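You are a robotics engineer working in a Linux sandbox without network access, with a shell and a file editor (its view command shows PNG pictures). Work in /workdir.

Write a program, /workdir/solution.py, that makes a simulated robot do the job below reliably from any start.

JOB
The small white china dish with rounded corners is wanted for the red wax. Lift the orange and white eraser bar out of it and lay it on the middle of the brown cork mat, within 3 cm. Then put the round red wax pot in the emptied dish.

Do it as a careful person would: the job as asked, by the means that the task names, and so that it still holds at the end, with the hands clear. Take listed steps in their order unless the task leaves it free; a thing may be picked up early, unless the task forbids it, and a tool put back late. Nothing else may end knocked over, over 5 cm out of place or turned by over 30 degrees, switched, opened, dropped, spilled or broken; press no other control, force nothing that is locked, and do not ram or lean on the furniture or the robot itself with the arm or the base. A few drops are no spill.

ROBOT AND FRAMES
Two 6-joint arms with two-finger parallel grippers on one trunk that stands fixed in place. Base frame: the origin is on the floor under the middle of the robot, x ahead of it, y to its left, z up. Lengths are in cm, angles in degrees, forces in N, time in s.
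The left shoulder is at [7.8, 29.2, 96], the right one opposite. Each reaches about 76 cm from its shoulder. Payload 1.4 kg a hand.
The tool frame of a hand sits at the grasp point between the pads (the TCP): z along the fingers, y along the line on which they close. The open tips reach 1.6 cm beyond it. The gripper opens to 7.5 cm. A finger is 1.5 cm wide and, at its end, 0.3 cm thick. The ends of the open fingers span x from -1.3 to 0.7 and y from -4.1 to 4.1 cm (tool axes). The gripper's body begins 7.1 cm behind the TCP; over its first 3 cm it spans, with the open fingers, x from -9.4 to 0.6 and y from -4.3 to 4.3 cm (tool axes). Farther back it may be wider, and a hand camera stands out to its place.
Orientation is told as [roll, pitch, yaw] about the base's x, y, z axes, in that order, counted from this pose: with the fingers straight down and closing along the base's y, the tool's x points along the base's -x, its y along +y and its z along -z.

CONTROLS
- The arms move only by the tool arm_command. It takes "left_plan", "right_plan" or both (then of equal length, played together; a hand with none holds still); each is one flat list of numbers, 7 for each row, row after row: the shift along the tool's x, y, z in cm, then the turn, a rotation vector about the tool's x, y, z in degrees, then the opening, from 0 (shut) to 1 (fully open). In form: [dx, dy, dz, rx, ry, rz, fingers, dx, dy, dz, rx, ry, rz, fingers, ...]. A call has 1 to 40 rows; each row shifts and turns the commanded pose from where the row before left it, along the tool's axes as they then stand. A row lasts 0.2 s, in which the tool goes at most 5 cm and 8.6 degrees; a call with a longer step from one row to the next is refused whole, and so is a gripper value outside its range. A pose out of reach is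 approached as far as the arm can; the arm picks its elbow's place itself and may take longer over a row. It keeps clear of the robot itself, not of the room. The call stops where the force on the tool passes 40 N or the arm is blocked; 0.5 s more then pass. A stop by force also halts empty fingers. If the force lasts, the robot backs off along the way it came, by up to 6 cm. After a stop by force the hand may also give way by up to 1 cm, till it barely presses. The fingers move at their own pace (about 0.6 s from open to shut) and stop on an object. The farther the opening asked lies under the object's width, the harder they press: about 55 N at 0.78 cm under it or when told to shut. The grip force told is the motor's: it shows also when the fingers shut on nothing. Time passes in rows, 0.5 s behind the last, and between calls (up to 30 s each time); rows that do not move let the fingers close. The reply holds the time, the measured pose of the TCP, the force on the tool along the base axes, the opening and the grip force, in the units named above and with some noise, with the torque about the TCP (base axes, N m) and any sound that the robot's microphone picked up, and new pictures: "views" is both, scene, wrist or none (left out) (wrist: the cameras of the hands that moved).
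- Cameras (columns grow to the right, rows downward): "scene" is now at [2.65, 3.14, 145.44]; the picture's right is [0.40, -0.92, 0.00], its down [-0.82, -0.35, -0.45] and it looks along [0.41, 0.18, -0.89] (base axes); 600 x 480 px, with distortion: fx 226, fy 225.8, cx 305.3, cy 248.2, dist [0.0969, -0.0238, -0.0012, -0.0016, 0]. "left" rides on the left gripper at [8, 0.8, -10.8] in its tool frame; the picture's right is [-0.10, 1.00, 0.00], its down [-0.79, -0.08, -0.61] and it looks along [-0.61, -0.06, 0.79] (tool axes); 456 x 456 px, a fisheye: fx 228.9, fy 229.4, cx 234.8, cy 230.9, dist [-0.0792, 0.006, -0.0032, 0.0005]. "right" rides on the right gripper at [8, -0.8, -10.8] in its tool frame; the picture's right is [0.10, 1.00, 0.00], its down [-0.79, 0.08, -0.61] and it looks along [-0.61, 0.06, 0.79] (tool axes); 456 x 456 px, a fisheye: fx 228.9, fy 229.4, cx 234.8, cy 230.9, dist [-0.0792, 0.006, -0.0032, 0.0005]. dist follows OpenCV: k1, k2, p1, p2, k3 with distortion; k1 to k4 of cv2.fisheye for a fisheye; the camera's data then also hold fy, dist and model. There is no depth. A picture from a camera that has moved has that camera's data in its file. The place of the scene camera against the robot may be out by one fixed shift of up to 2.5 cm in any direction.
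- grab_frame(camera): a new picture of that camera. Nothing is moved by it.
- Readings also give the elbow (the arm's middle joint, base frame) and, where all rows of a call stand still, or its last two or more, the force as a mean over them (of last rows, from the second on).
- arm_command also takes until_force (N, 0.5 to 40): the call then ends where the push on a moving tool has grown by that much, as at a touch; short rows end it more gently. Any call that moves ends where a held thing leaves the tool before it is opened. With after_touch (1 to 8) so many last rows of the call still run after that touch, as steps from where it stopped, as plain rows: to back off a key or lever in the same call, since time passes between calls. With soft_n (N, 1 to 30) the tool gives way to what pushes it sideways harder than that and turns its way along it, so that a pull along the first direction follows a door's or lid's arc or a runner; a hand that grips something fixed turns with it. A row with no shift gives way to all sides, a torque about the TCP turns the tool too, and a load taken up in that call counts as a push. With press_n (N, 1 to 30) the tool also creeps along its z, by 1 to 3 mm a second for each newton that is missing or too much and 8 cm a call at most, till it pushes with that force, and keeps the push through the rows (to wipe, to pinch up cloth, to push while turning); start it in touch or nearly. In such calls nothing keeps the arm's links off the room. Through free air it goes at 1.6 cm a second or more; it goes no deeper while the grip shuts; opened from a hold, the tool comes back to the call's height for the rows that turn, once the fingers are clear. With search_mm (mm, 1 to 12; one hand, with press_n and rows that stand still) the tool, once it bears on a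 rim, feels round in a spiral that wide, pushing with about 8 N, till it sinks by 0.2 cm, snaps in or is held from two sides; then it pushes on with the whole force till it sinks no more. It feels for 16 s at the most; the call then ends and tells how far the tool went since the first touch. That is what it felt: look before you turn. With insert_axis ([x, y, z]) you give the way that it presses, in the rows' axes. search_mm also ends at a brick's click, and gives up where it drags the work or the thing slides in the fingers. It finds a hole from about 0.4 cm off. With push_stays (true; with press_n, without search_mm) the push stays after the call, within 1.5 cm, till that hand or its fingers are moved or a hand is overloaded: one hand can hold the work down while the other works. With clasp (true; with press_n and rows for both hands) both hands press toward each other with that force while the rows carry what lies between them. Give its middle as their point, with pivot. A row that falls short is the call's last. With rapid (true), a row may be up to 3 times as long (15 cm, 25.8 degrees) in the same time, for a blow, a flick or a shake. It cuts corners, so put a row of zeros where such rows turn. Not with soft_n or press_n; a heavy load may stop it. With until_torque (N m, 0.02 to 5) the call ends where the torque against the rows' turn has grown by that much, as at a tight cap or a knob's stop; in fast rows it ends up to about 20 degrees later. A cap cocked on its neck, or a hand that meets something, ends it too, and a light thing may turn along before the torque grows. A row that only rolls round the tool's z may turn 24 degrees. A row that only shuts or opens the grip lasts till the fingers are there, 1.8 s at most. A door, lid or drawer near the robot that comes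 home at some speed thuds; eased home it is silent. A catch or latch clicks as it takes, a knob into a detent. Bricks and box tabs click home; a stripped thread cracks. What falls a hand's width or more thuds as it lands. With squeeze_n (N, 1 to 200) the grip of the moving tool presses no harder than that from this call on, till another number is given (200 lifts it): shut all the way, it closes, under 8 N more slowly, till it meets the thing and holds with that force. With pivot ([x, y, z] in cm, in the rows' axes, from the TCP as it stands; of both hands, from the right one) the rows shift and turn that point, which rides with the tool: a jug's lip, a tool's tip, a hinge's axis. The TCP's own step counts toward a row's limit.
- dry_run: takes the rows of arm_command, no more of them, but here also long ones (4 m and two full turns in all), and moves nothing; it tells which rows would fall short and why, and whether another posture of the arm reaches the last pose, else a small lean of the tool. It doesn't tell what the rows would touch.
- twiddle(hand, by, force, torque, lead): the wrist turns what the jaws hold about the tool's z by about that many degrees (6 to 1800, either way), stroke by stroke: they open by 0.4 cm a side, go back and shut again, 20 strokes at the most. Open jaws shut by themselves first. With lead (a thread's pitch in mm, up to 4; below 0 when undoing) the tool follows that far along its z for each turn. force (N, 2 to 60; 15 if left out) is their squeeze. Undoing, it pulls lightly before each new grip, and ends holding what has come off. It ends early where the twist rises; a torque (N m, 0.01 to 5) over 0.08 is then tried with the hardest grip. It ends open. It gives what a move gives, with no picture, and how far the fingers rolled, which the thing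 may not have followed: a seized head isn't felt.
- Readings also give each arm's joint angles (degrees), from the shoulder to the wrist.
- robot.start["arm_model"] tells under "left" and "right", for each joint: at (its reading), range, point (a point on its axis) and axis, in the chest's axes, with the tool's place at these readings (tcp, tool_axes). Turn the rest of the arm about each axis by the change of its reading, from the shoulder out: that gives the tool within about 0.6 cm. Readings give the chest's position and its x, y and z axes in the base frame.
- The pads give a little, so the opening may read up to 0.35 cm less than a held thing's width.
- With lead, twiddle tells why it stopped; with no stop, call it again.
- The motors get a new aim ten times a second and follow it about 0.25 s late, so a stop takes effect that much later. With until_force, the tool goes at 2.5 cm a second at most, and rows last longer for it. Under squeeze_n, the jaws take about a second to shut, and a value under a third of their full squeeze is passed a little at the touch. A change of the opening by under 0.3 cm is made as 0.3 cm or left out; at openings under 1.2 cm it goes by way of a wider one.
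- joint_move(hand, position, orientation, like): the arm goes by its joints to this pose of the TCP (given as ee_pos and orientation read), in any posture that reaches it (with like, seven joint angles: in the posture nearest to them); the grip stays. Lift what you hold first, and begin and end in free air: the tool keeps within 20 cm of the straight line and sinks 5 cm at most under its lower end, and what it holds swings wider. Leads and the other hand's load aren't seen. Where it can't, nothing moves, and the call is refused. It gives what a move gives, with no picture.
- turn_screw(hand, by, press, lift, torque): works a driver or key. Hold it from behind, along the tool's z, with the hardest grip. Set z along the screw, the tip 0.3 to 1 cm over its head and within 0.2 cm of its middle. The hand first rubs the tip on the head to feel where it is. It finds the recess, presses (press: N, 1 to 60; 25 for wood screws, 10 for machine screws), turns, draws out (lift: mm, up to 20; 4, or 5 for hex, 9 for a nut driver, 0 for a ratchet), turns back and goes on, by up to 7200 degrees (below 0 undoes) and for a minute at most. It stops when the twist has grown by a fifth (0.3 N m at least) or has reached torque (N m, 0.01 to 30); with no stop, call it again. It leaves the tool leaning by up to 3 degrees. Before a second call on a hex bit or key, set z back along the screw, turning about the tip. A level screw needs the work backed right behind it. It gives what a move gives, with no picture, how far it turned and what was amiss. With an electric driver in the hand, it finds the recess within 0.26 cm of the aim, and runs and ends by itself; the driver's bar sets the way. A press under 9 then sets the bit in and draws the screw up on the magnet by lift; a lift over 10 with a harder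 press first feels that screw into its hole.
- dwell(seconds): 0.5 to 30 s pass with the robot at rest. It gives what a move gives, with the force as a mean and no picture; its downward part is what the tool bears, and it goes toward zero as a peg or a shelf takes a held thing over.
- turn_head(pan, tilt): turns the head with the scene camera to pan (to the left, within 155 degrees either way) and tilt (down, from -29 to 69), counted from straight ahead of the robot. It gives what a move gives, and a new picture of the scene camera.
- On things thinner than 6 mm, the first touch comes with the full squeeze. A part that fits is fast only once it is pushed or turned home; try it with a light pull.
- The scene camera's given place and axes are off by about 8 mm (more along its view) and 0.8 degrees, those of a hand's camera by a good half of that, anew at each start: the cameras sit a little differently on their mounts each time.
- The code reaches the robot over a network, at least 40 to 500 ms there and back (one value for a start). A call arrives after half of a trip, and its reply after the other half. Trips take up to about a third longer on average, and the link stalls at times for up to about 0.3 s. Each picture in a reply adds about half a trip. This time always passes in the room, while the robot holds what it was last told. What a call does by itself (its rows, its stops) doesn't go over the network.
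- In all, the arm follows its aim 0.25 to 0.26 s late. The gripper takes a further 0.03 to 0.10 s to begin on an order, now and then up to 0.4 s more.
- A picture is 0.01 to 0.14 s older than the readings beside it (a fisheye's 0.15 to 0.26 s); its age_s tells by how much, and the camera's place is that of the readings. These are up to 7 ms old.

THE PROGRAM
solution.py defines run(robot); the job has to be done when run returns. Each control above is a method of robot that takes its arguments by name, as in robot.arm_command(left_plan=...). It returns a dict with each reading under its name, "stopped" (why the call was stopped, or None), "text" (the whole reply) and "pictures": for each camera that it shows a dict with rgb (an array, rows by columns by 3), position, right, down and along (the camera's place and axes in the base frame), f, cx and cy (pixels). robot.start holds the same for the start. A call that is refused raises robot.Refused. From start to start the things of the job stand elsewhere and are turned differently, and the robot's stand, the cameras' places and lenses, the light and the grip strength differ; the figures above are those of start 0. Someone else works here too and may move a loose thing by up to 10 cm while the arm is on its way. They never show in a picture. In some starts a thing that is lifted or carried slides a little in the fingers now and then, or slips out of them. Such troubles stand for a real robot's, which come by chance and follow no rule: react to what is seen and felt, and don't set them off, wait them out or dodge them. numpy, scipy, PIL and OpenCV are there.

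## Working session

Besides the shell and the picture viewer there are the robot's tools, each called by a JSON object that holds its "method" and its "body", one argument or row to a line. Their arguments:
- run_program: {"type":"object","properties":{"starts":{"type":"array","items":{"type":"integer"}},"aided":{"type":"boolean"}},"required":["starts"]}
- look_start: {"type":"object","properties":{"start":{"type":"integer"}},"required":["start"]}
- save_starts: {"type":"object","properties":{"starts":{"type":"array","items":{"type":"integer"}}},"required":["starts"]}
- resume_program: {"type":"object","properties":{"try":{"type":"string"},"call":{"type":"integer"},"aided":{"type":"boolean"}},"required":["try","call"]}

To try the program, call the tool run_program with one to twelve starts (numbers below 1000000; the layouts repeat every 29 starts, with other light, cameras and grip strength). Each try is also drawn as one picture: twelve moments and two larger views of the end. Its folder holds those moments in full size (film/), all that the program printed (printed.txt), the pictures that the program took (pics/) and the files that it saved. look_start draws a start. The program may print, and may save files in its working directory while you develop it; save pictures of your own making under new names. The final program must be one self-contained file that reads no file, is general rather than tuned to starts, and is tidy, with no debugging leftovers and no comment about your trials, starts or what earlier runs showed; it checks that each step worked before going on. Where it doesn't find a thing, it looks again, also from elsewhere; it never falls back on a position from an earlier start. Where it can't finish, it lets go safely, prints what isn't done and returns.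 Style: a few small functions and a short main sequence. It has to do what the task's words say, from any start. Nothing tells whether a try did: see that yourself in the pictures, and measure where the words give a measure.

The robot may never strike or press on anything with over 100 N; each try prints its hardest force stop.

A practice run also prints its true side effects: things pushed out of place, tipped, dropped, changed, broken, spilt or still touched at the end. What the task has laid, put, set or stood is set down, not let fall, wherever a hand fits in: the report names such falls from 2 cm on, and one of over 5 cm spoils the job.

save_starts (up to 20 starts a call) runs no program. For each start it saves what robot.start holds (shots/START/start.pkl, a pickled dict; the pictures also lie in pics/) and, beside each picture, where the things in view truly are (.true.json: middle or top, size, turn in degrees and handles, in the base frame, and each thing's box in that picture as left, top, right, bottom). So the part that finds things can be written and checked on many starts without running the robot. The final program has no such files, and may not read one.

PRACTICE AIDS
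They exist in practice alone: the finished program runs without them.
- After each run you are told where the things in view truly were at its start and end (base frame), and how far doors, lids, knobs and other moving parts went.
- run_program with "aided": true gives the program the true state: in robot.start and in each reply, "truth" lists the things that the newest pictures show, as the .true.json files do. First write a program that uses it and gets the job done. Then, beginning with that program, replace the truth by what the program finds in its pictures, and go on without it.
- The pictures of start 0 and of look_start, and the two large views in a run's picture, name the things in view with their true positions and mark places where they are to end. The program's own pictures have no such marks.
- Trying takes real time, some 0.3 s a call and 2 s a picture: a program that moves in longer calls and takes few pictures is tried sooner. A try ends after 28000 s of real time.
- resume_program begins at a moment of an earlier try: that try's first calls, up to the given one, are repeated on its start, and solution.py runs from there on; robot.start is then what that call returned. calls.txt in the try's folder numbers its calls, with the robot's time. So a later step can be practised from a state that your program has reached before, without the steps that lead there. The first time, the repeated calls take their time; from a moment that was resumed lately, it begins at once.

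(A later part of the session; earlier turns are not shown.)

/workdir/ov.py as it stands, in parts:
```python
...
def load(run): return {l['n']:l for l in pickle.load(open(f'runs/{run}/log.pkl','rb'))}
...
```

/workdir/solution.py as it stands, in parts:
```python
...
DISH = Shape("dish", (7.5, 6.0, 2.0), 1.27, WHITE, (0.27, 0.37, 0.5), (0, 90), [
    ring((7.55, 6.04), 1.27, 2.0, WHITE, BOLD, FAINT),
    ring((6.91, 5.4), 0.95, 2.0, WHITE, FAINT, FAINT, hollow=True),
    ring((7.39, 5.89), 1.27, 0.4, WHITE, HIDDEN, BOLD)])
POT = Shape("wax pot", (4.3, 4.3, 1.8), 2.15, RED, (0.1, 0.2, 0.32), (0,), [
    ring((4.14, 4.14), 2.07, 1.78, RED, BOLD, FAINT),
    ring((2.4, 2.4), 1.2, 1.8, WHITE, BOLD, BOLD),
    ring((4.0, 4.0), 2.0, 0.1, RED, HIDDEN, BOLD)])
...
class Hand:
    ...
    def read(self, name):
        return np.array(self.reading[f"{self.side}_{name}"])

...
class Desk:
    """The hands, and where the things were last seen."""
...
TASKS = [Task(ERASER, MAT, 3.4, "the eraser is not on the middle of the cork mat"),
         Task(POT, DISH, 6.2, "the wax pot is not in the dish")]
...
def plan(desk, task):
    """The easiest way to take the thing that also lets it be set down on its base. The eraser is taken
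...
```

{"method": "run_program", "body": {
  "starts": [200,201,202,203,204,205,206,207,208,209,210,211],
  "aided": false
}}

```text
start 200: the program ran to its end; ended at 177 s after 111 calls; force stops 0; side effects: none; picture: runs/013_start200/film.png
truly, at the start (base frame, cm): eraser middle [44.9, -1.8, 77.0], turned -45.0 degrees; cork piercing mat top [40.7, 15.2, 76.6], turned -47.0 degrees; sealed wax pot middle [44.4, -16.3, 76.9], turned -44.0 degrees; paint palette top [44.9, -1.8, 76.4], turned -45.0 degrees; china paint palette middle [44.9, -1.8, 77.0], turned -45.0 degrees; cork piercing mat middle [40.7, 15.2, 76.3], turned -45.0 degrees; box front flap middle [61.4, 11.1, 78.4], turned to 12.0 degrees (shut 90.0, open 0.0)
truly, at the end (base frame, cm): eraser middle [40.5, 15.2, 77.2], turned -45.0 degrees; cork piercing mat top [40.7, 15.2, 76.6], turned -47.0 degrees; sealed wax pot middle [44.7, -1.7, 77.3], turned -16.0 degrees; paint palette top [44.9, -1.8, 76.4], turned -45.0 degrees; gift card blank middle [35.4, 57.1, 76.0], turned -41.0 degrees; gift card blank middle [30.3, 61.6, 76.0], turned -44.0 degrees; cork piercing mat middle [40.7, 15.2, 76.3], turned -45.0 degrees; gift card blank middle [25.8, 66.7, 76.0], turned -48.0 degrees; wet wipe pack middle [54.4, 51.4, 77.0]; spray bottle cap middle [62.1, 44.8, 86.6], turned 105.0 degrees; small spray bottle middle [62.1, 44.8, 81.0], turned 105.0 degrees; ink mixing tile middle [42.8, 67.5, 76.3], turned -43.0 degrees; word sticker middle [63.5, 53.1, 77.4], turned -64.0 degrees; word sticker middle [65.3, 49.2, 77.3], turned -64.0 degrees; word sticker middle [66.3, 53.7, 79.0], turned -64.0 degrees
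truly, parts that move: box front flap turns from 90 (shut) to 0 (open) degrees: 12 at the start, 12 to 12 on the way, 12 at the end; spray button slides from 0 (shut) to 6 (open) mm: -0 at the start, -0 to -0 on the way, -0 at the end; box bottom flap turns from 90 (shut) to 0 (open) degrees: 6.7 at the start, 6.7 to 6.7 on the way, 6.7 at the end; greeting card front turns from 0 (shut) to 180 (open) degrees: 32 at the start, 32 to 32 on the way, 32 at the end; box top flap turns from 90 (shut) to 0 (open) degrees: 22 at the start, 22 to 22 on the way, 22 at the end; flowered closing flap turns from 90 (shut) to 0 (open) degrees: 57 at the start, 57 to 57 on the way, 57 at the end

start 201: the program ran to its end; ended at 142 s after 114 calls; force stops 0; side effects: none; picture: runs/013_start201/film.png
truly, at the start (base frame, cm): eraser middle [48.4, -5.3, 77.0], turned -45.0 degrees; cork piercing mat top [44.2, 11.7, 76.6], turned -47.0 degrees; sealed wax pot middle [53.3, -11.7, 76.9], turned -122.0 degrees; paint palette top [48.4, -5.3, 76.4], turned -45.0 degrees; cork piercing mat middle [44.2, 11.7, 76.3], turned -45.0 degrees; china paint palette middle [48.4, -5.3, 77.0], turned -45.0 degrees; box front flap middle [64.9, 7.6, 78.4], turned to 12.0 degrees (shut 90.0, open 0.0); box bottom flap middle [69.3, 11.8, 76.7], turned to 6.7 degrees (shut 90.0, open 0.0)
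truly, at the end (base frame, cm): eraser middle [44.2, 11.7, 77.2], turned -45.0 degrees; cork piercing mat top [44.2, 11.7, 76.6], turned -47.0 degrees; sealed wax pot middle [48.2, -4.9, 77.3], turned -71.0 degrees; paint palette top [48.2, -5.0, 76.4], turned -46.0 degrees; gift card blank middle [39.0, 53.5, 76.0], turned -41.0 degrees; gift card blank middle [33.9, 58.1, 76.0], turned -44.0 degrees; gift card blank middle [29.3, 63.1, 76.0], turned -48.0 degrees; wet wipe pack middle [58.0, 47.8, 77.0]; ink mixing tile middle [46.3, 64.0, 76.3], turned -43.0 degrees; cork piercing mat middle [44.2, 11.7, 76.3], turned -45.0 degrees; paper scrap middle [59.9, 40.4, 76.1], its own corners [[58.9, 40.2, 76.3], [60.0, 39.3, 76.1], [60.9, 40.6, 76.2], [59.8, 41.4, 76.1]], 100% lying open; spray bottle cap middle [65.6, 41.2, 86.6], turned 105.0 degrees; small spray bottle middle [65.6, 41.2, 81.0], turned 105.0 degrees; china paint palette middle [48.2, -5.0, 77.0], turned -46.0 degrees
truly, parts that move: box front flap turns from 90 (shut) to 0 (open) degrees: 12 at the start, 12 to 12 on the way, 12 at the end; box bottom flap turns from 90 (shut) to 0 (open) degrees: 6.7 at the start, 6.7 to 6.7 on the way, 6.7 at the end; greeting card front turns from 0 (shut) to 180 (open) degrees: 32 at the start, 32 to 32 on the way, 32 at the end; box top flap turns from 90 (shut) to 0 (open) degrees: 22 at the start, 22 to 22 on the way, 22 at the end; flowered closing flap turns from 90 (shut) to 0 (open) degrees: 57 at the start, 57 to 57 on the way, 57 at the end

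start 202: the program ran to its end; ended at 150 s after 107 calls; force stops 0; side effects: none; picture: runs/013_start202/film.png
truly, at the start (base frame, cm): eraser middle [48.4, -5.3, 77.0], turned -45.0 degrees; cork piercing mat top [44.2, 11.7, 76.6], turned -47.0 degrees; sealed wax pot middle [53.2, -20.4, 76.9], turned -2.0 degrees; paint palette top [48.4, -5.3, 76.4], turned -45.0 degrees; cork piercing mat middle [44.2, 11.7, 76.3], turned -45.0 degrees; china paint palette middle [48.4, -5.3, 77.0], turned -45.0 degrees
truly, at the end (base frame, cm): eraser middle [44.4, 11.7, 77.2], turned -46.0 degrees; cork piercing mat top [44.2, 11.7, 76.6], turned -47.0 degrees; sealed wax pot middle [48.4, -5.3, 77.3], turned 33.0 degrees; paint palette top [48.3, -5.2, 76.4], turned -45.0 degrees; gift card blank middle [39.0, 53.5, 76.0], turned -41.0 degrees; gift card blank middle [33.9, 58.1, 76.0], turned -44.0 degrees; wet wipe pack middle [58.0, 47.8, 77.0]; ink mixing tile middle [46.3, 64.0, 76.3], turned -43.0 degrees; cork piercing mat middle [44.2, 11.7, 76.3], turned -45.0 degrees; paper scrap middle [59.9, 40.4, 76.1], its own corners [[58.9, 40.2, 76.3], [60.0, 39.3, 76.1], [60.9, 40.6, 76.2], [59.8, 41.4, 76.1]], 100% lying open; spray bottle cap middle [65.6, 41.2, 86.6], turned 105.0 degrees; spray button middle [65.6, 41.2, 86.8], slid to -0.0 (shut 0.0, open 0.6); small spray bottle middle [65.6, 41.2, 81.0], turned 105.0 degrees; china paint palette middle [48.3, -5.2, 77.0], turned -45.0 degrees
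truly, parts that move: greeting card front turns from 0 (shut) to 180 (open) degrees: 32 at the start, 32 to 32 on the way, 32 at the end; box front flap turns from 90 (shut) to 0 (open) degrees: 12 at the start, 12 to 12 on the way, 12 at the end; box bottom flap turns from 90 (shut) to 0 (open) degrees: 6.7 at the start, 6.7 to 6.7 on the way, 6.7 at the end; box top flap turns from 90 (shut) to 0 (open) degrees: 22 at the start, 22 to 22 on the way, 22 at the end; spray button slides from 0 (shut) to 6 (open) mm: -0 at the start, -0 to -0 on the way, -0 at the end; flowered closing flap turns from 90 (shut) to 0 (open) degrees: 57 at the start, 57 to 57 on the way, 57 at the end

start 203: the program ran to its end; ended at 135 s after 115 calls; force stops 0; side effects: none; picture: runs/013_start203/film.png
truly, at the start (base frame, cm): eraser middle [48.4, 1.8, 77.0], turned -45.0 degrees; cork piercing mat top [44.2, 18.7, 76.6], turned -47.0 degrees; sealed wax pot middle [52.7, -14.5, 76.9], turned 28.0 degrees; paint palette top [48.4, 1.8, 76.4], turned -45.0 degrees; cork piercing mat middle [44.2, 18.7, 76.3], turned -45.0 degrees; china paint palette middle [48.4, 1.8, 77.0], turned -45.0 degrees; box front flap middle [64.9, 14.6, 78.4], turned to 12.0 degrees (shut 90.0, open 0.0); box bottom flap middle [69.3, 18.8, 76.7], turned to 6.7 degrees (shut 90.0, open 0.0)
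truly, at the end (base frame, cm): eraser middle [44.1, 18.7, 77.2], turned -45.0 degrees; cork piercing mat top [44.2, 18.7, 76.6], turned -47.0 degrees; sealed wax pot middle [48.3, 1.7, 77.3], turned 53.0 degrees; paint palette top [48.4, 1.8, 76.4], turned -45.0 degrees; gift card blank middle [39.0, 60.6, 76.0], turned -41.0 degrees; cork piercing mat middle [44.2, 18.7, 76.3], turned -45.0 degrees; gift card blank middle [33.9, 65.1, 76.0], turned -44.0 degrees; wet wipe pack middle [58.0, 54.9, 77.0]; spray bottle cap middle [65.6, 48.3, 86.6], turned 105.0 degrees; small spray bottle middle [65.6, 48.3, 81.0], turned 105.0 degrees; ink mixing tile middle [46.3, 71.1, 76.3], turned -43.0 degrees
truly, parts that move: box front flap turns from 90 (shut) to 0 (open) degrees: 12 at the start, 12 to 12 on the way, 12 at the end; box bottom flap turns from 90 (shut) to 0 (open) degrees: 6.7 at the start, 6.7 to 6.7 on the way, 6.7 at the end; spray button slides from 0 (shut) to 6 (open) mm: -0 at the start, -0 to -0 on the way, -0 at the end; box top flap turns from 90 (shut) to 0 (open) degrees: 22 at the start, 22 to 22 on the way, 22 at the end; flowered closing flap turns from 90 (shut) to 0 (open) degrees: 57 at the start, 57 to 57 on the way, 57 at the end

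start 204: the program ran to its end; ended at 173 s after 135 calls; force stops 0; side effects: none; picture: runs/013_start204/film.png
truly, at the start (base frame, cm): eraser middle [52.0, -1.8, 77.0], turned -45.0 degrees; cork piercing mat top [47.7, 15.2, 76.6], turned -47.0 degrees; sealed wax pot middle [56.5, -12.8, 76.9], turned -58.0 degrees; paint palette top [52.0, -1.8, 76.4], turned -45.0 degrees; cork piercing mat middle [47.7, 15.2, 76.3], turned -45.0 degrees; china paint palette middle [52.0, -1.8, 77.0], turned -45.0 degrees; box front flap middle [68.4, 11.1, 78.4], turned to 12.0 degrees (shut 90.0, open 0.0); box bottom flap middle [72.9, 15.3, 76.7], turned to 6.7 degrees (shut 90.0, open 0.0); box cover middle [77.5, 19.6, 76.5], turned -47.0 degrees
truly, at the end (base frame, cm): eraser middle [47.8, 15.1, 77.2], turned -46.0 degrees; cork piercing mat top [47.7, 15.2, 76.6], turned -47.0 degrees; sealed wax pot middle [51.9, -1.6, 77.3], turned -34.0 degrees; paint palette top [51.9, -1.7, 76.4], turned -45.0 degrees; gift card blank middle [42.5, 57.1, 76.0], turned -41.0 degrees; gift card blank middle [37.4, 61.6, 76.0], turned -44.0 degrees; cork piercing mat middle [47.7, 15.2, 76.3], turned -45.0 degrees; wet wipe pack middle [61.5, 51.4, 77.0]; ink mixing tile middle [49.9, 67.5, 76.3], turned -43.0 degrees; paper scrap middle [63.4, 43.9, 76.1], its own corners [[62.4, 43.7, 76.3], [63.5, 42.9, 76.1], [64.5, 44.1, 76.2], [63.4, 45.0, 76.1]], 100% lying open; spray bottle cap middle [69.1, 44.8, 86.6], turned 105.0 degrees; spray button middle [69.1, 44.8, 86.8], slid to -0.0 (shut 0.0, open 0.6); small spray bottle middle [69.1, 44.8, 81.0], turned 105.0 degrees
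truly, parts that move: box front flap turns from 90 (shut) to 0 (open) degrees: 12 at the start, 12 to 12 on the way, 12 at the end; box bottom flap turns from 90 (shut) to 0 (open) degrees: 6.7 at the start, 6.7 to 6.7 on the way, 6.7 at the end; box top flap turns from 90 (shut) to 0 (open) degrees: 22 at the start, 22 to 22 on the way, 22 at the end; spray button slides from 0 (shut) to 6 (open) mm: -0 at the start, -0 to -0 on the way, -0 at the end; flowered closing flap turns from 90 (shut) to 0 (open) degrees: 57 at the start, 57 to 57 on the way, 57 at the end

start 205: the program ran to its end; ended at 154 s after 111 calls; force stops 0; side effects: none; picture: runs/013_start205/film.png
truly, at the start (base frame, cm): eraser middle [44.9, -1.8, 77.0], turned -45.0 degrees; cork piercing mat top [40.7, 15.2, 76.6], turned -47.0 degrees; sealed wax pot middle [58.3, -15.8, 76.9], turned -74.0 degrees; paint palette top [44.9, -1.8, 76.4], turned -45.0 degrees; cork piercing mat middle [40.7, 15.2, 76.3], turned -45.0 degrees; china paint palette middle [44.9, -1.8, 77.0], turned -45.0 degrees; box front flap middle [61.4, 11.1, 78.4], turned to 12.0 degrees (shut 90.0, open 0.0); box bottom flap middle [65.8, 15.3, 76.7], turned to 6.7 degrees (shut 90.0, open 0.0); paper scrap middle [56.4, 43.9, 76.1], its own corners [[55.3, 43.7, 76.3], [56.4, 42.9, 76.1], [57.4, 44.1, 76.2], [56.3, 45.0, 76.1]], 100% lying open
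truly, at the end (base frame, cm): eraser middle [40.7, 15.2, 77.2], turned -44.0 degrees; cork piercing mat top [40.7, 15.2, 76.6], turned -47.0 degrees; sealed wax pot middle [44.8, -1.9, 77.3], turned -47.0 degrees; paint palette top [44.9, -1.8, 76.4], turned -45.0 degrees; gift card blank middle [35.4, 57.1, 76.0], turned -41.0 degrees; gift card blank middle [30.3, 61.6, 76.0], turned -44.0 degrees; cork piercing mat middle [40.7, 15.2, 76.3], turned -45.0 degrees; wet wipe pack middle [54.4, 51.4, 77.0]; paper scrap middle [56.4, 43.9, 76.1], its own corners [[55.3, 43.7, 76.3], [56.4, 42.9, 76.1], [57.4, 44.1, 76.2], [56.3, 45.0, 76.1]], 100% lying open; spray bottle cap middle [62.1, 44.8, 86.6], turned 105.0 degrees; spray button middle [62.1, 44.8, 86.8], slid to -0.0 (shut 0.0, open 0.6); small spray bottle middle [62.1, 44.8, 81.0], turned 105.0 degrees; word sticker middle [63.5, 53.1, 77.4], turned -64.0 degrees; word sticker middle [65.3, 49.2, 77.3], turned -64.0 degrees
truly, parts that move: box front flap turns from 90 (shut) to 0 (open) degrees: 12 at the start, 12 to 12 on the way, 12 at the end; box bottom flap turns from 90 (shut) to 0 (open) degrees: 6.7 at the start, 6.7 to 6.7 on the way, 6.7 at the end; greeting card front turns from 0 (shut) to 180 (open) degrees: 32 at the start, 32 to 32 on the way, 32 at the end; box top flap turns from 90 (shut) to 0 (open) degrees: 22 at the start, 22 to 22 on the way, 22 at the end; spray button slides from 0 (shut) to 6 (open) mm: -0 at the start, -0 to -0 on the way, -0 at the end; flowered closing flap turns from 90 (shut) to 0 (open) degrees: 57 at the start, 57 to 57 on the way, 57 at the end

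start 206: the program ran to its end; ended at 157 s after 119 calls; force stops 0; side effects: none; picture: runs/013_start206/film.png
truly, at the start (base frame, cm): eraser middle [48.4, 1.8, 77.0], turned -45.0 degrees; cork piercing mat top [44.2, 18.7, 76.6], turned -47.0 degrees; sealed wax pot middle [66.8, -15.8, 76.9], turned 51.0 degrees; paint palette top [48.4, 1.8, 76.4], turned -45.0 degrees; china paint palette middle [48.4, 1.8, 77.0], turned -45.0 degrees; cork piercing mat middle [44.2, 18.7, 76.3], turned -45.0 degrees; box front flap middle [64.9, 14.6, 78.4], turned to 12.0 degrees (shut 90.0, open 0.0)
truly, at the end (base frame, cm): eraser middle [44.3, 18.7, 77.2], turned -45.0 degrees; cork piercing mat top [44.2, 18.7, 76.6], turned -47.0 degrees; sealed wax pot middle [48.2, 1.6, 77.3], turned 87.0 degrees; paint palette top [48.4, 1.8, 76.4], turned -45.0 degrees; gift card blank middle [39.0, 60.6, 76.0], turned -41.0 degrees; cork piercing mat middle [44.2, 18.7, 76.3], turned -45.0 degrees; paper scrap middle [59.9, 47.5, 76.1], its own corners [[58.9, 47.2, 76.3], [60.0, 46.4, 76.1], [60.9, 47.7, 76.2], [59.8, 48.5, 76.1]], 100% lying open; wet wipe pack middle [58.0, 54.9, 77.0]; spray bottle cap middle [65.6, 48.3, 86.6], turned 105.0 degrees; spray button middle [65.6, 48.3, 86.8], slid to -0.0 (shut 0.0, open 0.6); small spray bottle middle [65.6, 48.3, 81.0], turned 105.0 degrees; ink mixing tile middle [46.3, 71.1, 76.3], turned -43.0 degrees
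truly, parts that move: box front flap turns from 90 (shut) to 0 (open) degrees: 12 at the start, 12 to 12 on the way, 12 at the end; spray button slides from 0 (shut) to 6 (open) mm: -0 at the start, -0 to -0 on the way, -0 at the end; box bottom flap turns from 90 (shut) to 0 (open) degrees: 6.7 at the start, 6.7 to 6.7 on the way, 6.7 at the end; box top flap turns from 90 (shut) to 0 (open) degrees: 22 at the start, 22 to 22 on the way, 22 at the end; flowered closing flap turns from 90 (shut) to 0 (open) degrees: 57 at the start, 57 to 57 on the way, 57 at the end; tool case flap turns from 0 (shut) to 170 (open) degrees: -0 at the start, -0 to -0 on the way, -0 at the end

start 207: the program ran to its end; ended at 146 s after 110 calls; force stops 0; side effects: none; picture: runs/013_start207/film.png
truly, at the start (base frame, cm): eraser middle [44.9, -1.8, 77.0], turned -45.0 degrees; cork piercing mat top [40.7, 15.2, 76.6], turned -47.0 degrees; sealed wax pot middle [55.7, -5.1, 76.9], turned -143.0 degrees; paint palette top [44.9, -1.8, 76.4], turned -45.0 degrees; cork piercing mat middle [40.7, 15.2, 76.3], turned -45.0 degrees; china paint palette middle [44.9, -1.8, 77.0], turned -45.0 degrees; box front flap middle [61.4, 11.1, 78.4], turned to 12.0 degrees (shut 90.0, open 0.0); box bottom flap middle [65.8, 15.3, 76.7], turned to 6.7 degrees (shut 90.0, open 0.0); spray bottle cap middle [62.1, 44.8, 86.6], turned 105.0 degrees; spray button middle [62.1, 44.8, 86.8], slid to -0.0 (shut 0.0, open 0.6); box cover middle [70.4, 19.6, 76.5], turned -47.0 degrees; small spray bottle middle [62.1, 44.8, 81.0], turned 105.0 degrees; wet wipe pack middle [54.4, 51.4, 77.0]; cutting mat middle [74.2, 17.7, 76.1], turned -45.0 degrees; box top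 flap middle [74.9, 23.9, 77.1], turned to 22.0 degrees (shut 90.0, open 0.0); gift card blank middle [35.4, 57.1, 76.0], turned -41.0 degrees
truly, at the end (base frame, cm): eraser middle [40.6, 15.2, 77.2], turned -46.0 degrees; cork piercing mat top [40.7, 15.2, 76.6], turned -47.0 degrees; sealed wax pot middle [44.8, -1.6, 77.3], turned -128.0 degrees; paint palette top [44.9, -1.7, 76.4], turned -45.0 degrees; gift card blank middle [35.4, 57.1, 76.0], turned -41.0 degrees; gift card blank middle [30.3, 61.6, 76.0], turned -44.0 degrees; cork piercing mat middle [40.7, 15.2, 76.3], turned -45.0 degrees; gift card blank middle [25.8, 66.7, 76.0], turned -48.0 degrees; wet wipe pack middle [54.4, 51.4, 77.0]; spray bottle cap middle [62.1, 44.8, 86.6], turned 105.0 degrees; small spray bottle middle [62.1, 44.8, 81.0], turned 105.0 degrees; ink mixing tile middle [42.8, 67.5, 76.3], turned -43.0 degrees; word sticker middle [63.5, 53.1, 77.4], turned -64.0 degrees; word sticker middle [65.3, 49.2, 77.3], turned -64.0 degrees
truly, parts that move: box front flap turns from 90 (shut) to 0 (open) degrees: 12 at the start, 12 to 12 on the way, 12 at the end; box bottom flap turns from 90 (shut) to 0 (open) degrees: 6.7 at the start, 6.7 to 6.7 on the way, 6.7 at the end; spray button slides from 0 (shut) to 6 (open) mm: -0 at the start, -0 to -0 on the way, -0 at the end; box top flap turns from 90 (shut) to 0 (open) degrees: 22 at the start, 22 to 22 on the way, 22 at the end; greeting card front turns from 0 (shut) to 180 (open) degrees: 32 at the start, 32 to 32 on the way, 32 at the end; flowered closing flap turns from 90 (shut) to 0 (open) degrees: 57 at the start, 57 to 57 on the way, 57 at the end

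start 208: the program ran to its end; ended at 138 s after 105 calls; force stops 0; side effects: none; picture: runs/013_start208/film.png
truly, at the start (base frame, cm): eraser middle [52.0, -8.8, 77.0], turned -45.0 degrees; cork piercing mat top [47.7, 8.1, 76.6], turned -47.0 degrees; sealed wax pot middle [52.0, -19.7, 76.9], turned 103.0 degrees; paint palette top [52.0, -8.8, 76.4], turned -45.0 degrees; china paint palette middle [52.0, -8.8, 77.0], turned -45.0 degrees; cork piercing mat middle [47.7, 8.1, 76.3], turned -45.0 degrees; box front flap middle [68.4, 4.0, 78.4], turned to 12.0 degrees (shut 90.0, open 0.0)
truly, at the end (base frame, cm): eraser middle [47.7, 8.3, 77.2], turned 45.0 degrees; cork piercing mat top [47.7, 8.1, 76.6], turned -47.0 degrees; sealed wax pot middle [51.9, -8.8, 77.3], turned 137.0 degrees; paint palette top [52.0, -8.8, 76.4], turned -45.0 degrees; gift card blank middle [37.4, 54.5, 76.0], turned -44.0 degrees; gift card blank middle [42.5, 50.0, 76.0], turned -41.0 degrees; gift card blank middle [32.9, 59.6, 76.0], turned -48.0 degrees; gift card blank middle [27.8, 64.1, 76.0], turned -43.0 degrees; ink mixing tile middle [49.9, 60.5, 76.3], turned -43.0 degrees; wet wipe pack middle [61.5, 44.3, 77.0]; greeting card front middle [39.2, 71.8, 78.1], turned to 32.0 degrees (shut 0.0, open 180.0); folded greeting card middle [39.6, 71.4, 76.0], turned -42.0 degrees; paper scrap middle [63.4, 36.8, 76.1], its own corners [[62.4, 36.6, 76.3], [63.5, 35.8, 76.1], [64.5, 37.1, 76.2], [63.4, 37.9, 76.1]], 100% lying open; cork piercing mat middle [47.7, 8.1, 76.3], turned -45.0 degrees; spray bottle cap middle [69.1, 37.7, 86.6], turned 105.0 degrees; spray button middle [69.1, 37.7, 86.8], slid to -0.0 (shut 0.0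, open 0.6)
truly, parts that move: box front flap turns from 90 (shut) to 0 (open) degrees: 12 at the start, 12 to 12 on the way, 12 at the end; greeting card front turns from 0 (shut) to 180 (open) degrees: 32 at the start, 32 to 32 on the way, 32 at the end; box bottom flap turns from 90 (shut) to 0 (open) degrees: 6.7 at the start, 6.7 to 6.7 on the way, 6.7 at the end; box top flap turns from 90 (shut) to 0 (open) degrees: 22 at the start, 22 to 22 on the way, 22 at the end; flowered closing flap turns from 90 (shut) to 0 (open) degrees: 57 at the start, 57 to 57 on the way, 57 at the end; spray button slides from 0 (shut) to 6 (open) mm: -0 at the start, -0 to -0 on the way, -0 at the end

start 209: the program ran to its end; ended at 207 s after 125 calls; force stops 0; side effects: none; picture: runs/013_start209/film.png
truly, at the start (base frame, cm): eraser middle [48.4, -5.3, 77.0], turned -45.0 degrees; cork piercing mat top [44.2, 11.7, 76.6], turned -47.0 degrees; sealed wax pot middle [55.5, -24.5, 76.9], turned -146.0 degrees; paint palette top [48.4, -5.3, 76.4], turned -45.0 degrees; cork piercing mat middle [44.2, 11.7, 76.3], turned -45.0 degrees; china paint palette middle [48.4, -5.3, 77.0], turned -45.0 degrees; box front flap middle [64.9, 7.6, 78.4], turned to 12.0 degrees (shut 90.0, open 0.0)
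truly, at the end (base frame, cm): eraser middle [44.3, 11.6, 77.2], turned -45.0 degrees; cork piercing mat top [44.2, 11.7, 76.6], turned -47.0 degrees; sealed wax pot middle [48.4, -5.3, 77.3], turned -110.0 degrees; paint palette top [48.4, -5.3, 76.4], turned -45.0 degrees; gift card blank middle [39.0, 53.5, 76.0], turned -41.0 degrees; gift card blank middle [33.9, 58.1, 76.0], turned -44.0 degrees; wet wipe pack middle [58.0, 47.8, 77.0]; ink mixing tile middle [46.3, 64.0, 76.3], turned -43.0 degrees; cork piercing mat middle [44.2, 11.7, 76.3], turned -45.0 degrees; paper scrap middle [59.9, 40.4, 76.1], its own corners [[58.9, 40.2, 76.3], [60.0, 39.3, 76.1], [60.9, 40.6, 76.2], [59.8, 41.4, 76.1]], 100% lying open; spray bottle cap middle [65.6, 41.2, 86.6], turned 105.0 degrees; spray button middle [65.6, 41.2, 86.8], slid to -0.0 (shut 0.0, open 0.6); small spray bottle middle [65.6, 41.2, 81.0], turned 105.0 degrees; china paint palette middle [48.4, -5.3, 77.0], turned -45.0 degrees
truly, parts that move: box front flap turns from 90 (shut) to 0 (open) degrees: 12 at the start, 12 to 12 on the way, 12 at the end; greeting card front turns from 0 (shut) to 180 (open) degrees: 32 at the start, 32 to 32 on the way, 32 at the end; box bottom flap turns from 90 (shut) to 0 (open) degrees: 6.7 at the start, 6.7 to 6.7 on the way, 6.7 at the end; box top flap turns from 90 (shut) to 0 (open) degrees: 22 at the start, 22 to 22 on the way, 22 at the end; spray button slides from 0 (shut) to 6 (open) mm: -0 at the start, -0 to -0 on the way, -0 at the end; flowered closing flap turns from 90 (shut) to 0 (open) degrees: 57 at the start, 57 to 57 on the way, 57 at the end
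Trying again: the wax pot has moved.

start 210: the program ran to its end; ended at 148 s after 127 calls; force stops 0; side effects: none; picture: runs/013_start210/film.png
truly, at the start (base frame, cm): eraser middle [52.0, -8.8, 77.0], turned -45.0 degrees; cork piercing mat top [47.7, 8.1, 76.6], turned -47.0 degrees; sealed wax pot middle [60.7, -1.5, 76.9], turned -125.0 degrees; paint palette top [52.0, -8.8, 76.4], turned -45.0 degrees; china paint palette middle [52.0, -8.8, 77.0], turned -45.0 degrees; cork piercing mat middle [47.7, 8.1, 76.3], turned -45.0 degrees; box front flap middle [68.4, 4.0, 78.4], turned to 12.0 degrees (shut 90.0, open 0.0); gift card blank middle [42.5, 50.0, 76.0], turned -41.0 degrees
truly, at the end (base frame, cm): eraser middle [47.6, 8.2, 77.2], turned 45.0 degrees; cork piercing mat top [47.7, 8.1, 76.6], turned -47.0 degrees; sealed wax pot middle [51.8, -8.8, 77.3], turned -99.0 degrees; paint palette top [52.0, -8.8, 76.4], turned -45.0 degrees; gift card blank middle [37.4, 54.5, 76.0], turned -44.0 degrees; gift card blank middle [42.5, 50.0, 76.0], turned -41.0 degrees; ink mixing tile middle [49.9, 60.5, 76.3], turned -43.0 degrees; wet wipe pack middle [61.5, 44.3, 77.0]; paper scrap middle [63.4, 36.8, 76.1], its own corners [[62.4, 36.6, 76.3], [63.5, 35.8, 76.1], [64.5, 37.1, 76.2], [63.4, 37.9, 76.1]], 100% lying open; cork piercing mat middle [47.7, 8.1, 76.3], turned -45.0 degrees; spray bottle cap middle [69.1, 37.7, 86.6], turned 105.0 degrees; spray button middle [69.1, 37.7, 86.8], slid to -0.0 (shut 0.0, open 0.6); china paint palette middle [52.0, -8.8, 77.0], turned -45.0 degrees; small spray bottle middle [69.1, 37.7, 81.0], turned 105.0 degrees
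truly, parts that move: box front flap turns from 90 (shut) to 0 (open) degrees: 12 at the start, 12 to 12 on the way, 12 at the end; greeting card front turns from 0 (shut) to 180 (open) degrees: 32 at the start, 32 to 32 on the way, 32 at the end; box bottom flap turns from 90 (shut) to 0 (open) degrees: 6.7 at the start, 6.7 to 6.7 on the way, 6.7 at the end; box top flap turns from 90 (shut) to 0 (open) degrees: 22 at the start, 22 to 22 on the way, 22 at the end; flowered closing flap turns from 90 (shut) to 0 (open) degrees: 57 at the start, 57 to 57 on the way, 57 at the end; spray button slides from 0 (shut) to 6 (open) mm: -0 at the start, -0 to -0 on the way, -0 at the end
Trying again: the wax pot has moved.

start 211: the program ran to its end; ended at 161 s after 119 calls; force stops 0; side effects: none; picture: runs/013_start211/film.png
truly, at the start (base frame, cm): eraser middle [52.0, -1.7, 77.0], turned -45.0 degrees; cork piercing mat top [47.7, 15.2, 76.6], turned -47.0 degrees; sealed wax pot middle [49.9, -9.0, 76.9], turned -44.0 degrees; paint palette top [52.0, -1.7, 76.4], turned -45.0 degrees; cork piercing mat middle [47.7, 15.2, 76.3], turned -45.0 degrees; china paint palette middle [52.0, -1.7, 77.0], turned -45.0 degrees; box front flap middle [68.4, 11.1, 78.4], turned to 12.0 degrees (shut 90.0, open 0.0); box bottom flap middle [72.9, 15.3, 76.7], turned to 6.7 degrees (shut 90.0, open 0.0); gift card blank middle [42.5, 57.1, 76.0], turned -41.0 degrees; spray bottle cap middle [69.1, 44.8, 86.6], turned 105.0 degrees; spray button middle [69.1, 44.8, 86.8], slid to -0.0 (shut 0.0, open 0.6)
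truly, at the end (base frame, cm): eraser middle [47.8, 15.1, 77.2], turned -45.0 degrees; cork piercing mat top [47.7, 15.2, 76.6], turned -47.0 degrees; sealed wax pot middle [51.8, -1.7, 77.3], turned -29.0 degrees; paint palette top [51.9, -1.7, 76.4], turned -45.0 degrees; gift card blank middle [42.5, 57.1, 76.0], turned -41.0 degrees; gift card blank middle [37.4, 61.6, 76.0], turned -44.0 degrees; gift card blank middle [32.9, 66.7, 76.0], turned -48.0 degrees; cork piercing mat middle [47.7, 15.2, 76.3], turned -45.0 degrees; wet wipe pack middle [61.5, 51.4, 77.0]; ink mixing tile middle [49.8, 67.5, 76.3], turned -43.0 degrees; spray bottle cap middle [69.1, 44.8, 86.6], turned 105.0 degrees
truly, parts that move: box front flap turns from 90 (shut) to 0 (open) degrees: 12 at the start, 12 to 12 on the way, 12 at the end; box bottom flap turns from 90 (shut) to 0 (open) degrees: 6.7 at the start, 6.7 to 6.7 on the way, 6.7 at the end; spray button slides from 0 (shut) to 6 (open) mm: -0 at the start, -0 to -0 on the way, -0 at the end; box top flap turns from 90 (shut) to 0 (open) degrees: 22 at the start, 22 to 22 on the way, 22 at the end; flowered closing flap turns from 90 (shut) to 0 (open) degrees: 57 at the start, 57 to 57 on the way, 57 at the end
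```

View /workdir/runs/013_start206/film.png

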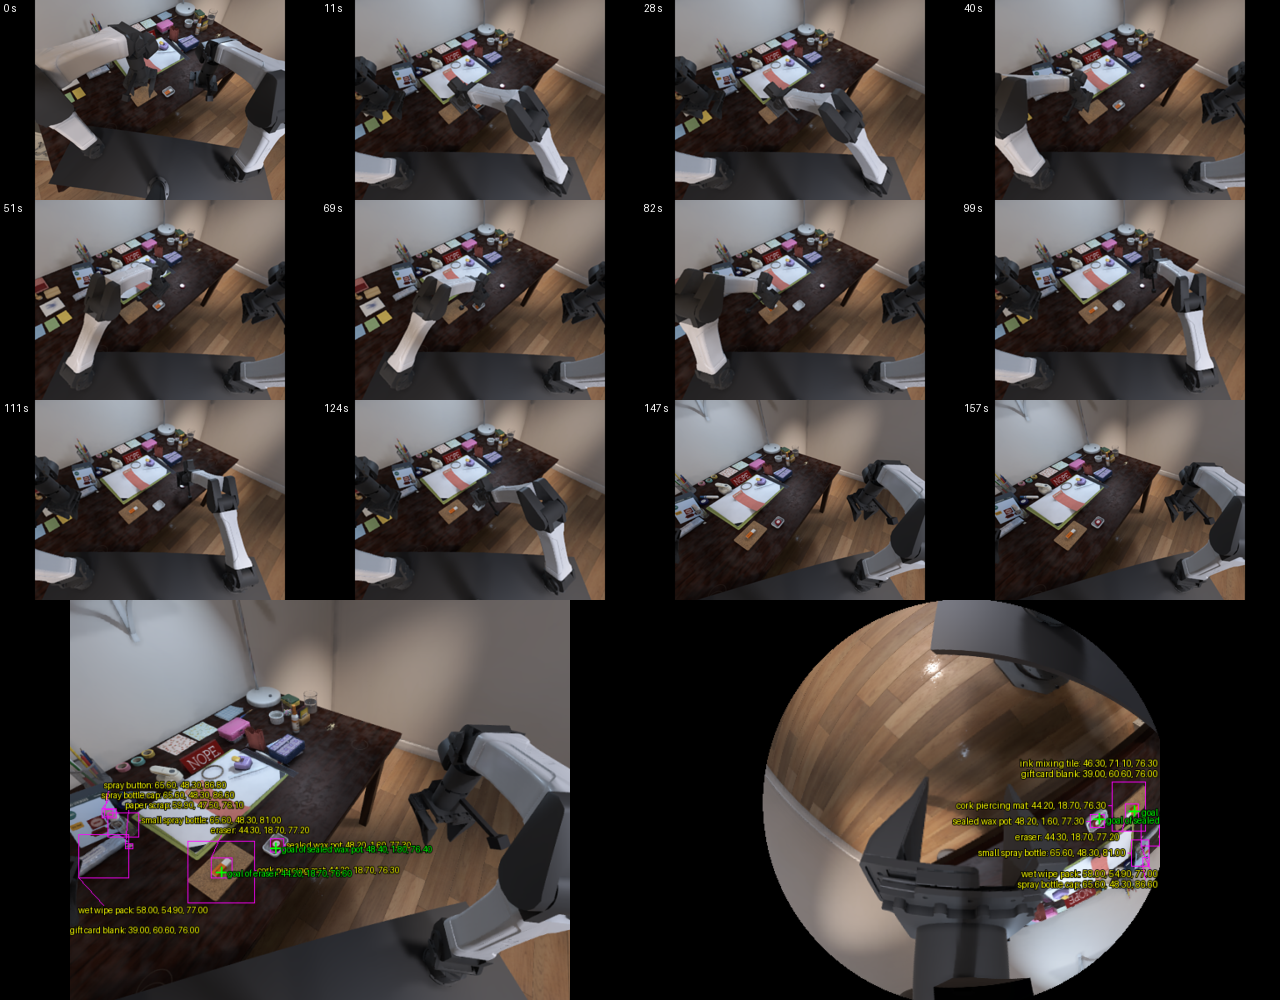

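```bash
cd /workdir && cat > moved.py <<'E'
import pickle,glob,numpy as np,os
seen=set()
for d in sorted(glob.glob('runs/0*_start*')):
    if not os.path.exists(d+'/log.pkl') or d.startswith('runs/010'): continue
    try: L=pickle.load(open(d+'/log.pkl','rb'))
    except Exception: continue
    P=[]
    for l in L:
        if 'put' in l.get('where',''):
            if P and any(t['name']=='sealed wax pot' and t.get('centre',[0,0,0])[2]>77.5 for t in l['reply'].get('truth',[])): break
        for t in l['reply'].get('truth',[]):
            if t['name']=='sealed wax pot' and 'centre' in t and abs(t['centre'][2]-76.9)<0.05: P.append(t['centre'][:2])
    if P and np.hypot(*np.subtract(P[0],P[-1]))>2.5 and d.split('start')[1] not in seen:
        seen.add(d.split('start')[1]); print(d[5:],P[0],P[-1],'%.1f'%np.hypot(*np.subtract(P[0],P[-1])))
E
python moved.py; python - <<'E'
import sys,types,numpy as np
exec(open('/workdir/solution.py').read())
class R: start={}
for dish in ([48.4,1.8],[52,-8.8],[44.9,-8.8]):
    d=Desk(R());d.poses[DISH]=np.array([*dish,76,-45,0,0.]);row=[]
    for y in (-35,-25,-15,-5,5):
        best=None
        for x in np.arange(62,80,1.0):
            d.poses[POT]=np.array([x,y,76,0,0,0.])
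            try: g=plan(d,TASKS[1]);best=(x,g.hand.side[0],g.lean)
            except Setback: break
        row.append((y,best))
    print(dish,[(y,float(b[0]),b[1],b[2]) for y,b in row])
E
```

```text
005_start11 [59.4, -26.7] [56.9, -33.7] 7.4
005_start8 [49.9, -9.0] [45.1, -7.7] 5.0
006_start0 [52.7, -14.5] [60.7, -16.7] 8.3
007_start3 [66.8, -15.8] [63.8, -21.7] 6.6
007_start5 [52.0, -19.7] [48.1, -15.8] 5.5
007_start9 [58.5, -17.0] [51.7, -18.0] 6.9
008_start13 [59.6, -22.6] [53.7, -21.9] 5.9
008_start6 [55.5, -24.5] [56.1, -17.6] 6.9
009_start20 [57.1, -25.2] [63.5, -27.5] 6.8
009_start7 [60.7, -1.5] [62.0, -10.4] 9.0
011_start100 [59.6, -22.6] [65.4, -28.7] 8.4
011_start102 [56.1, -2.1] [59.9, -9.0] 7.9
011_start106 [61.8, -18.5] [55.2, -24.3] 8.8
012_start109 [49.4, -10.5] [56.3, -5.5] 8.5
[48.4, 1.8] [(-35, 74.0, 'r', 46), (-25, 74.0, 'r', 46), (-15, 72.0, 'r', 46), (-5, 69.0, 'r', 46), (5, 69.0, 'l', 46)]
[52, -8.8] [(-35, 74.0, 'r', 46), (-25, 74.0, 'r', 46), (-15, 72.0, 'r', 46), (-5, 69.0, 'r', 46), (5, 64.0, 'r', 46)]
[44.9, -8.8] [(-35, 74.0, 'r', 46), (-25, 74.0, 'r', 46), (-15, 72.0, 'r', 46), (-5, 69.0, 'r', 46), (5, 64.0, 'r', 46)]
```

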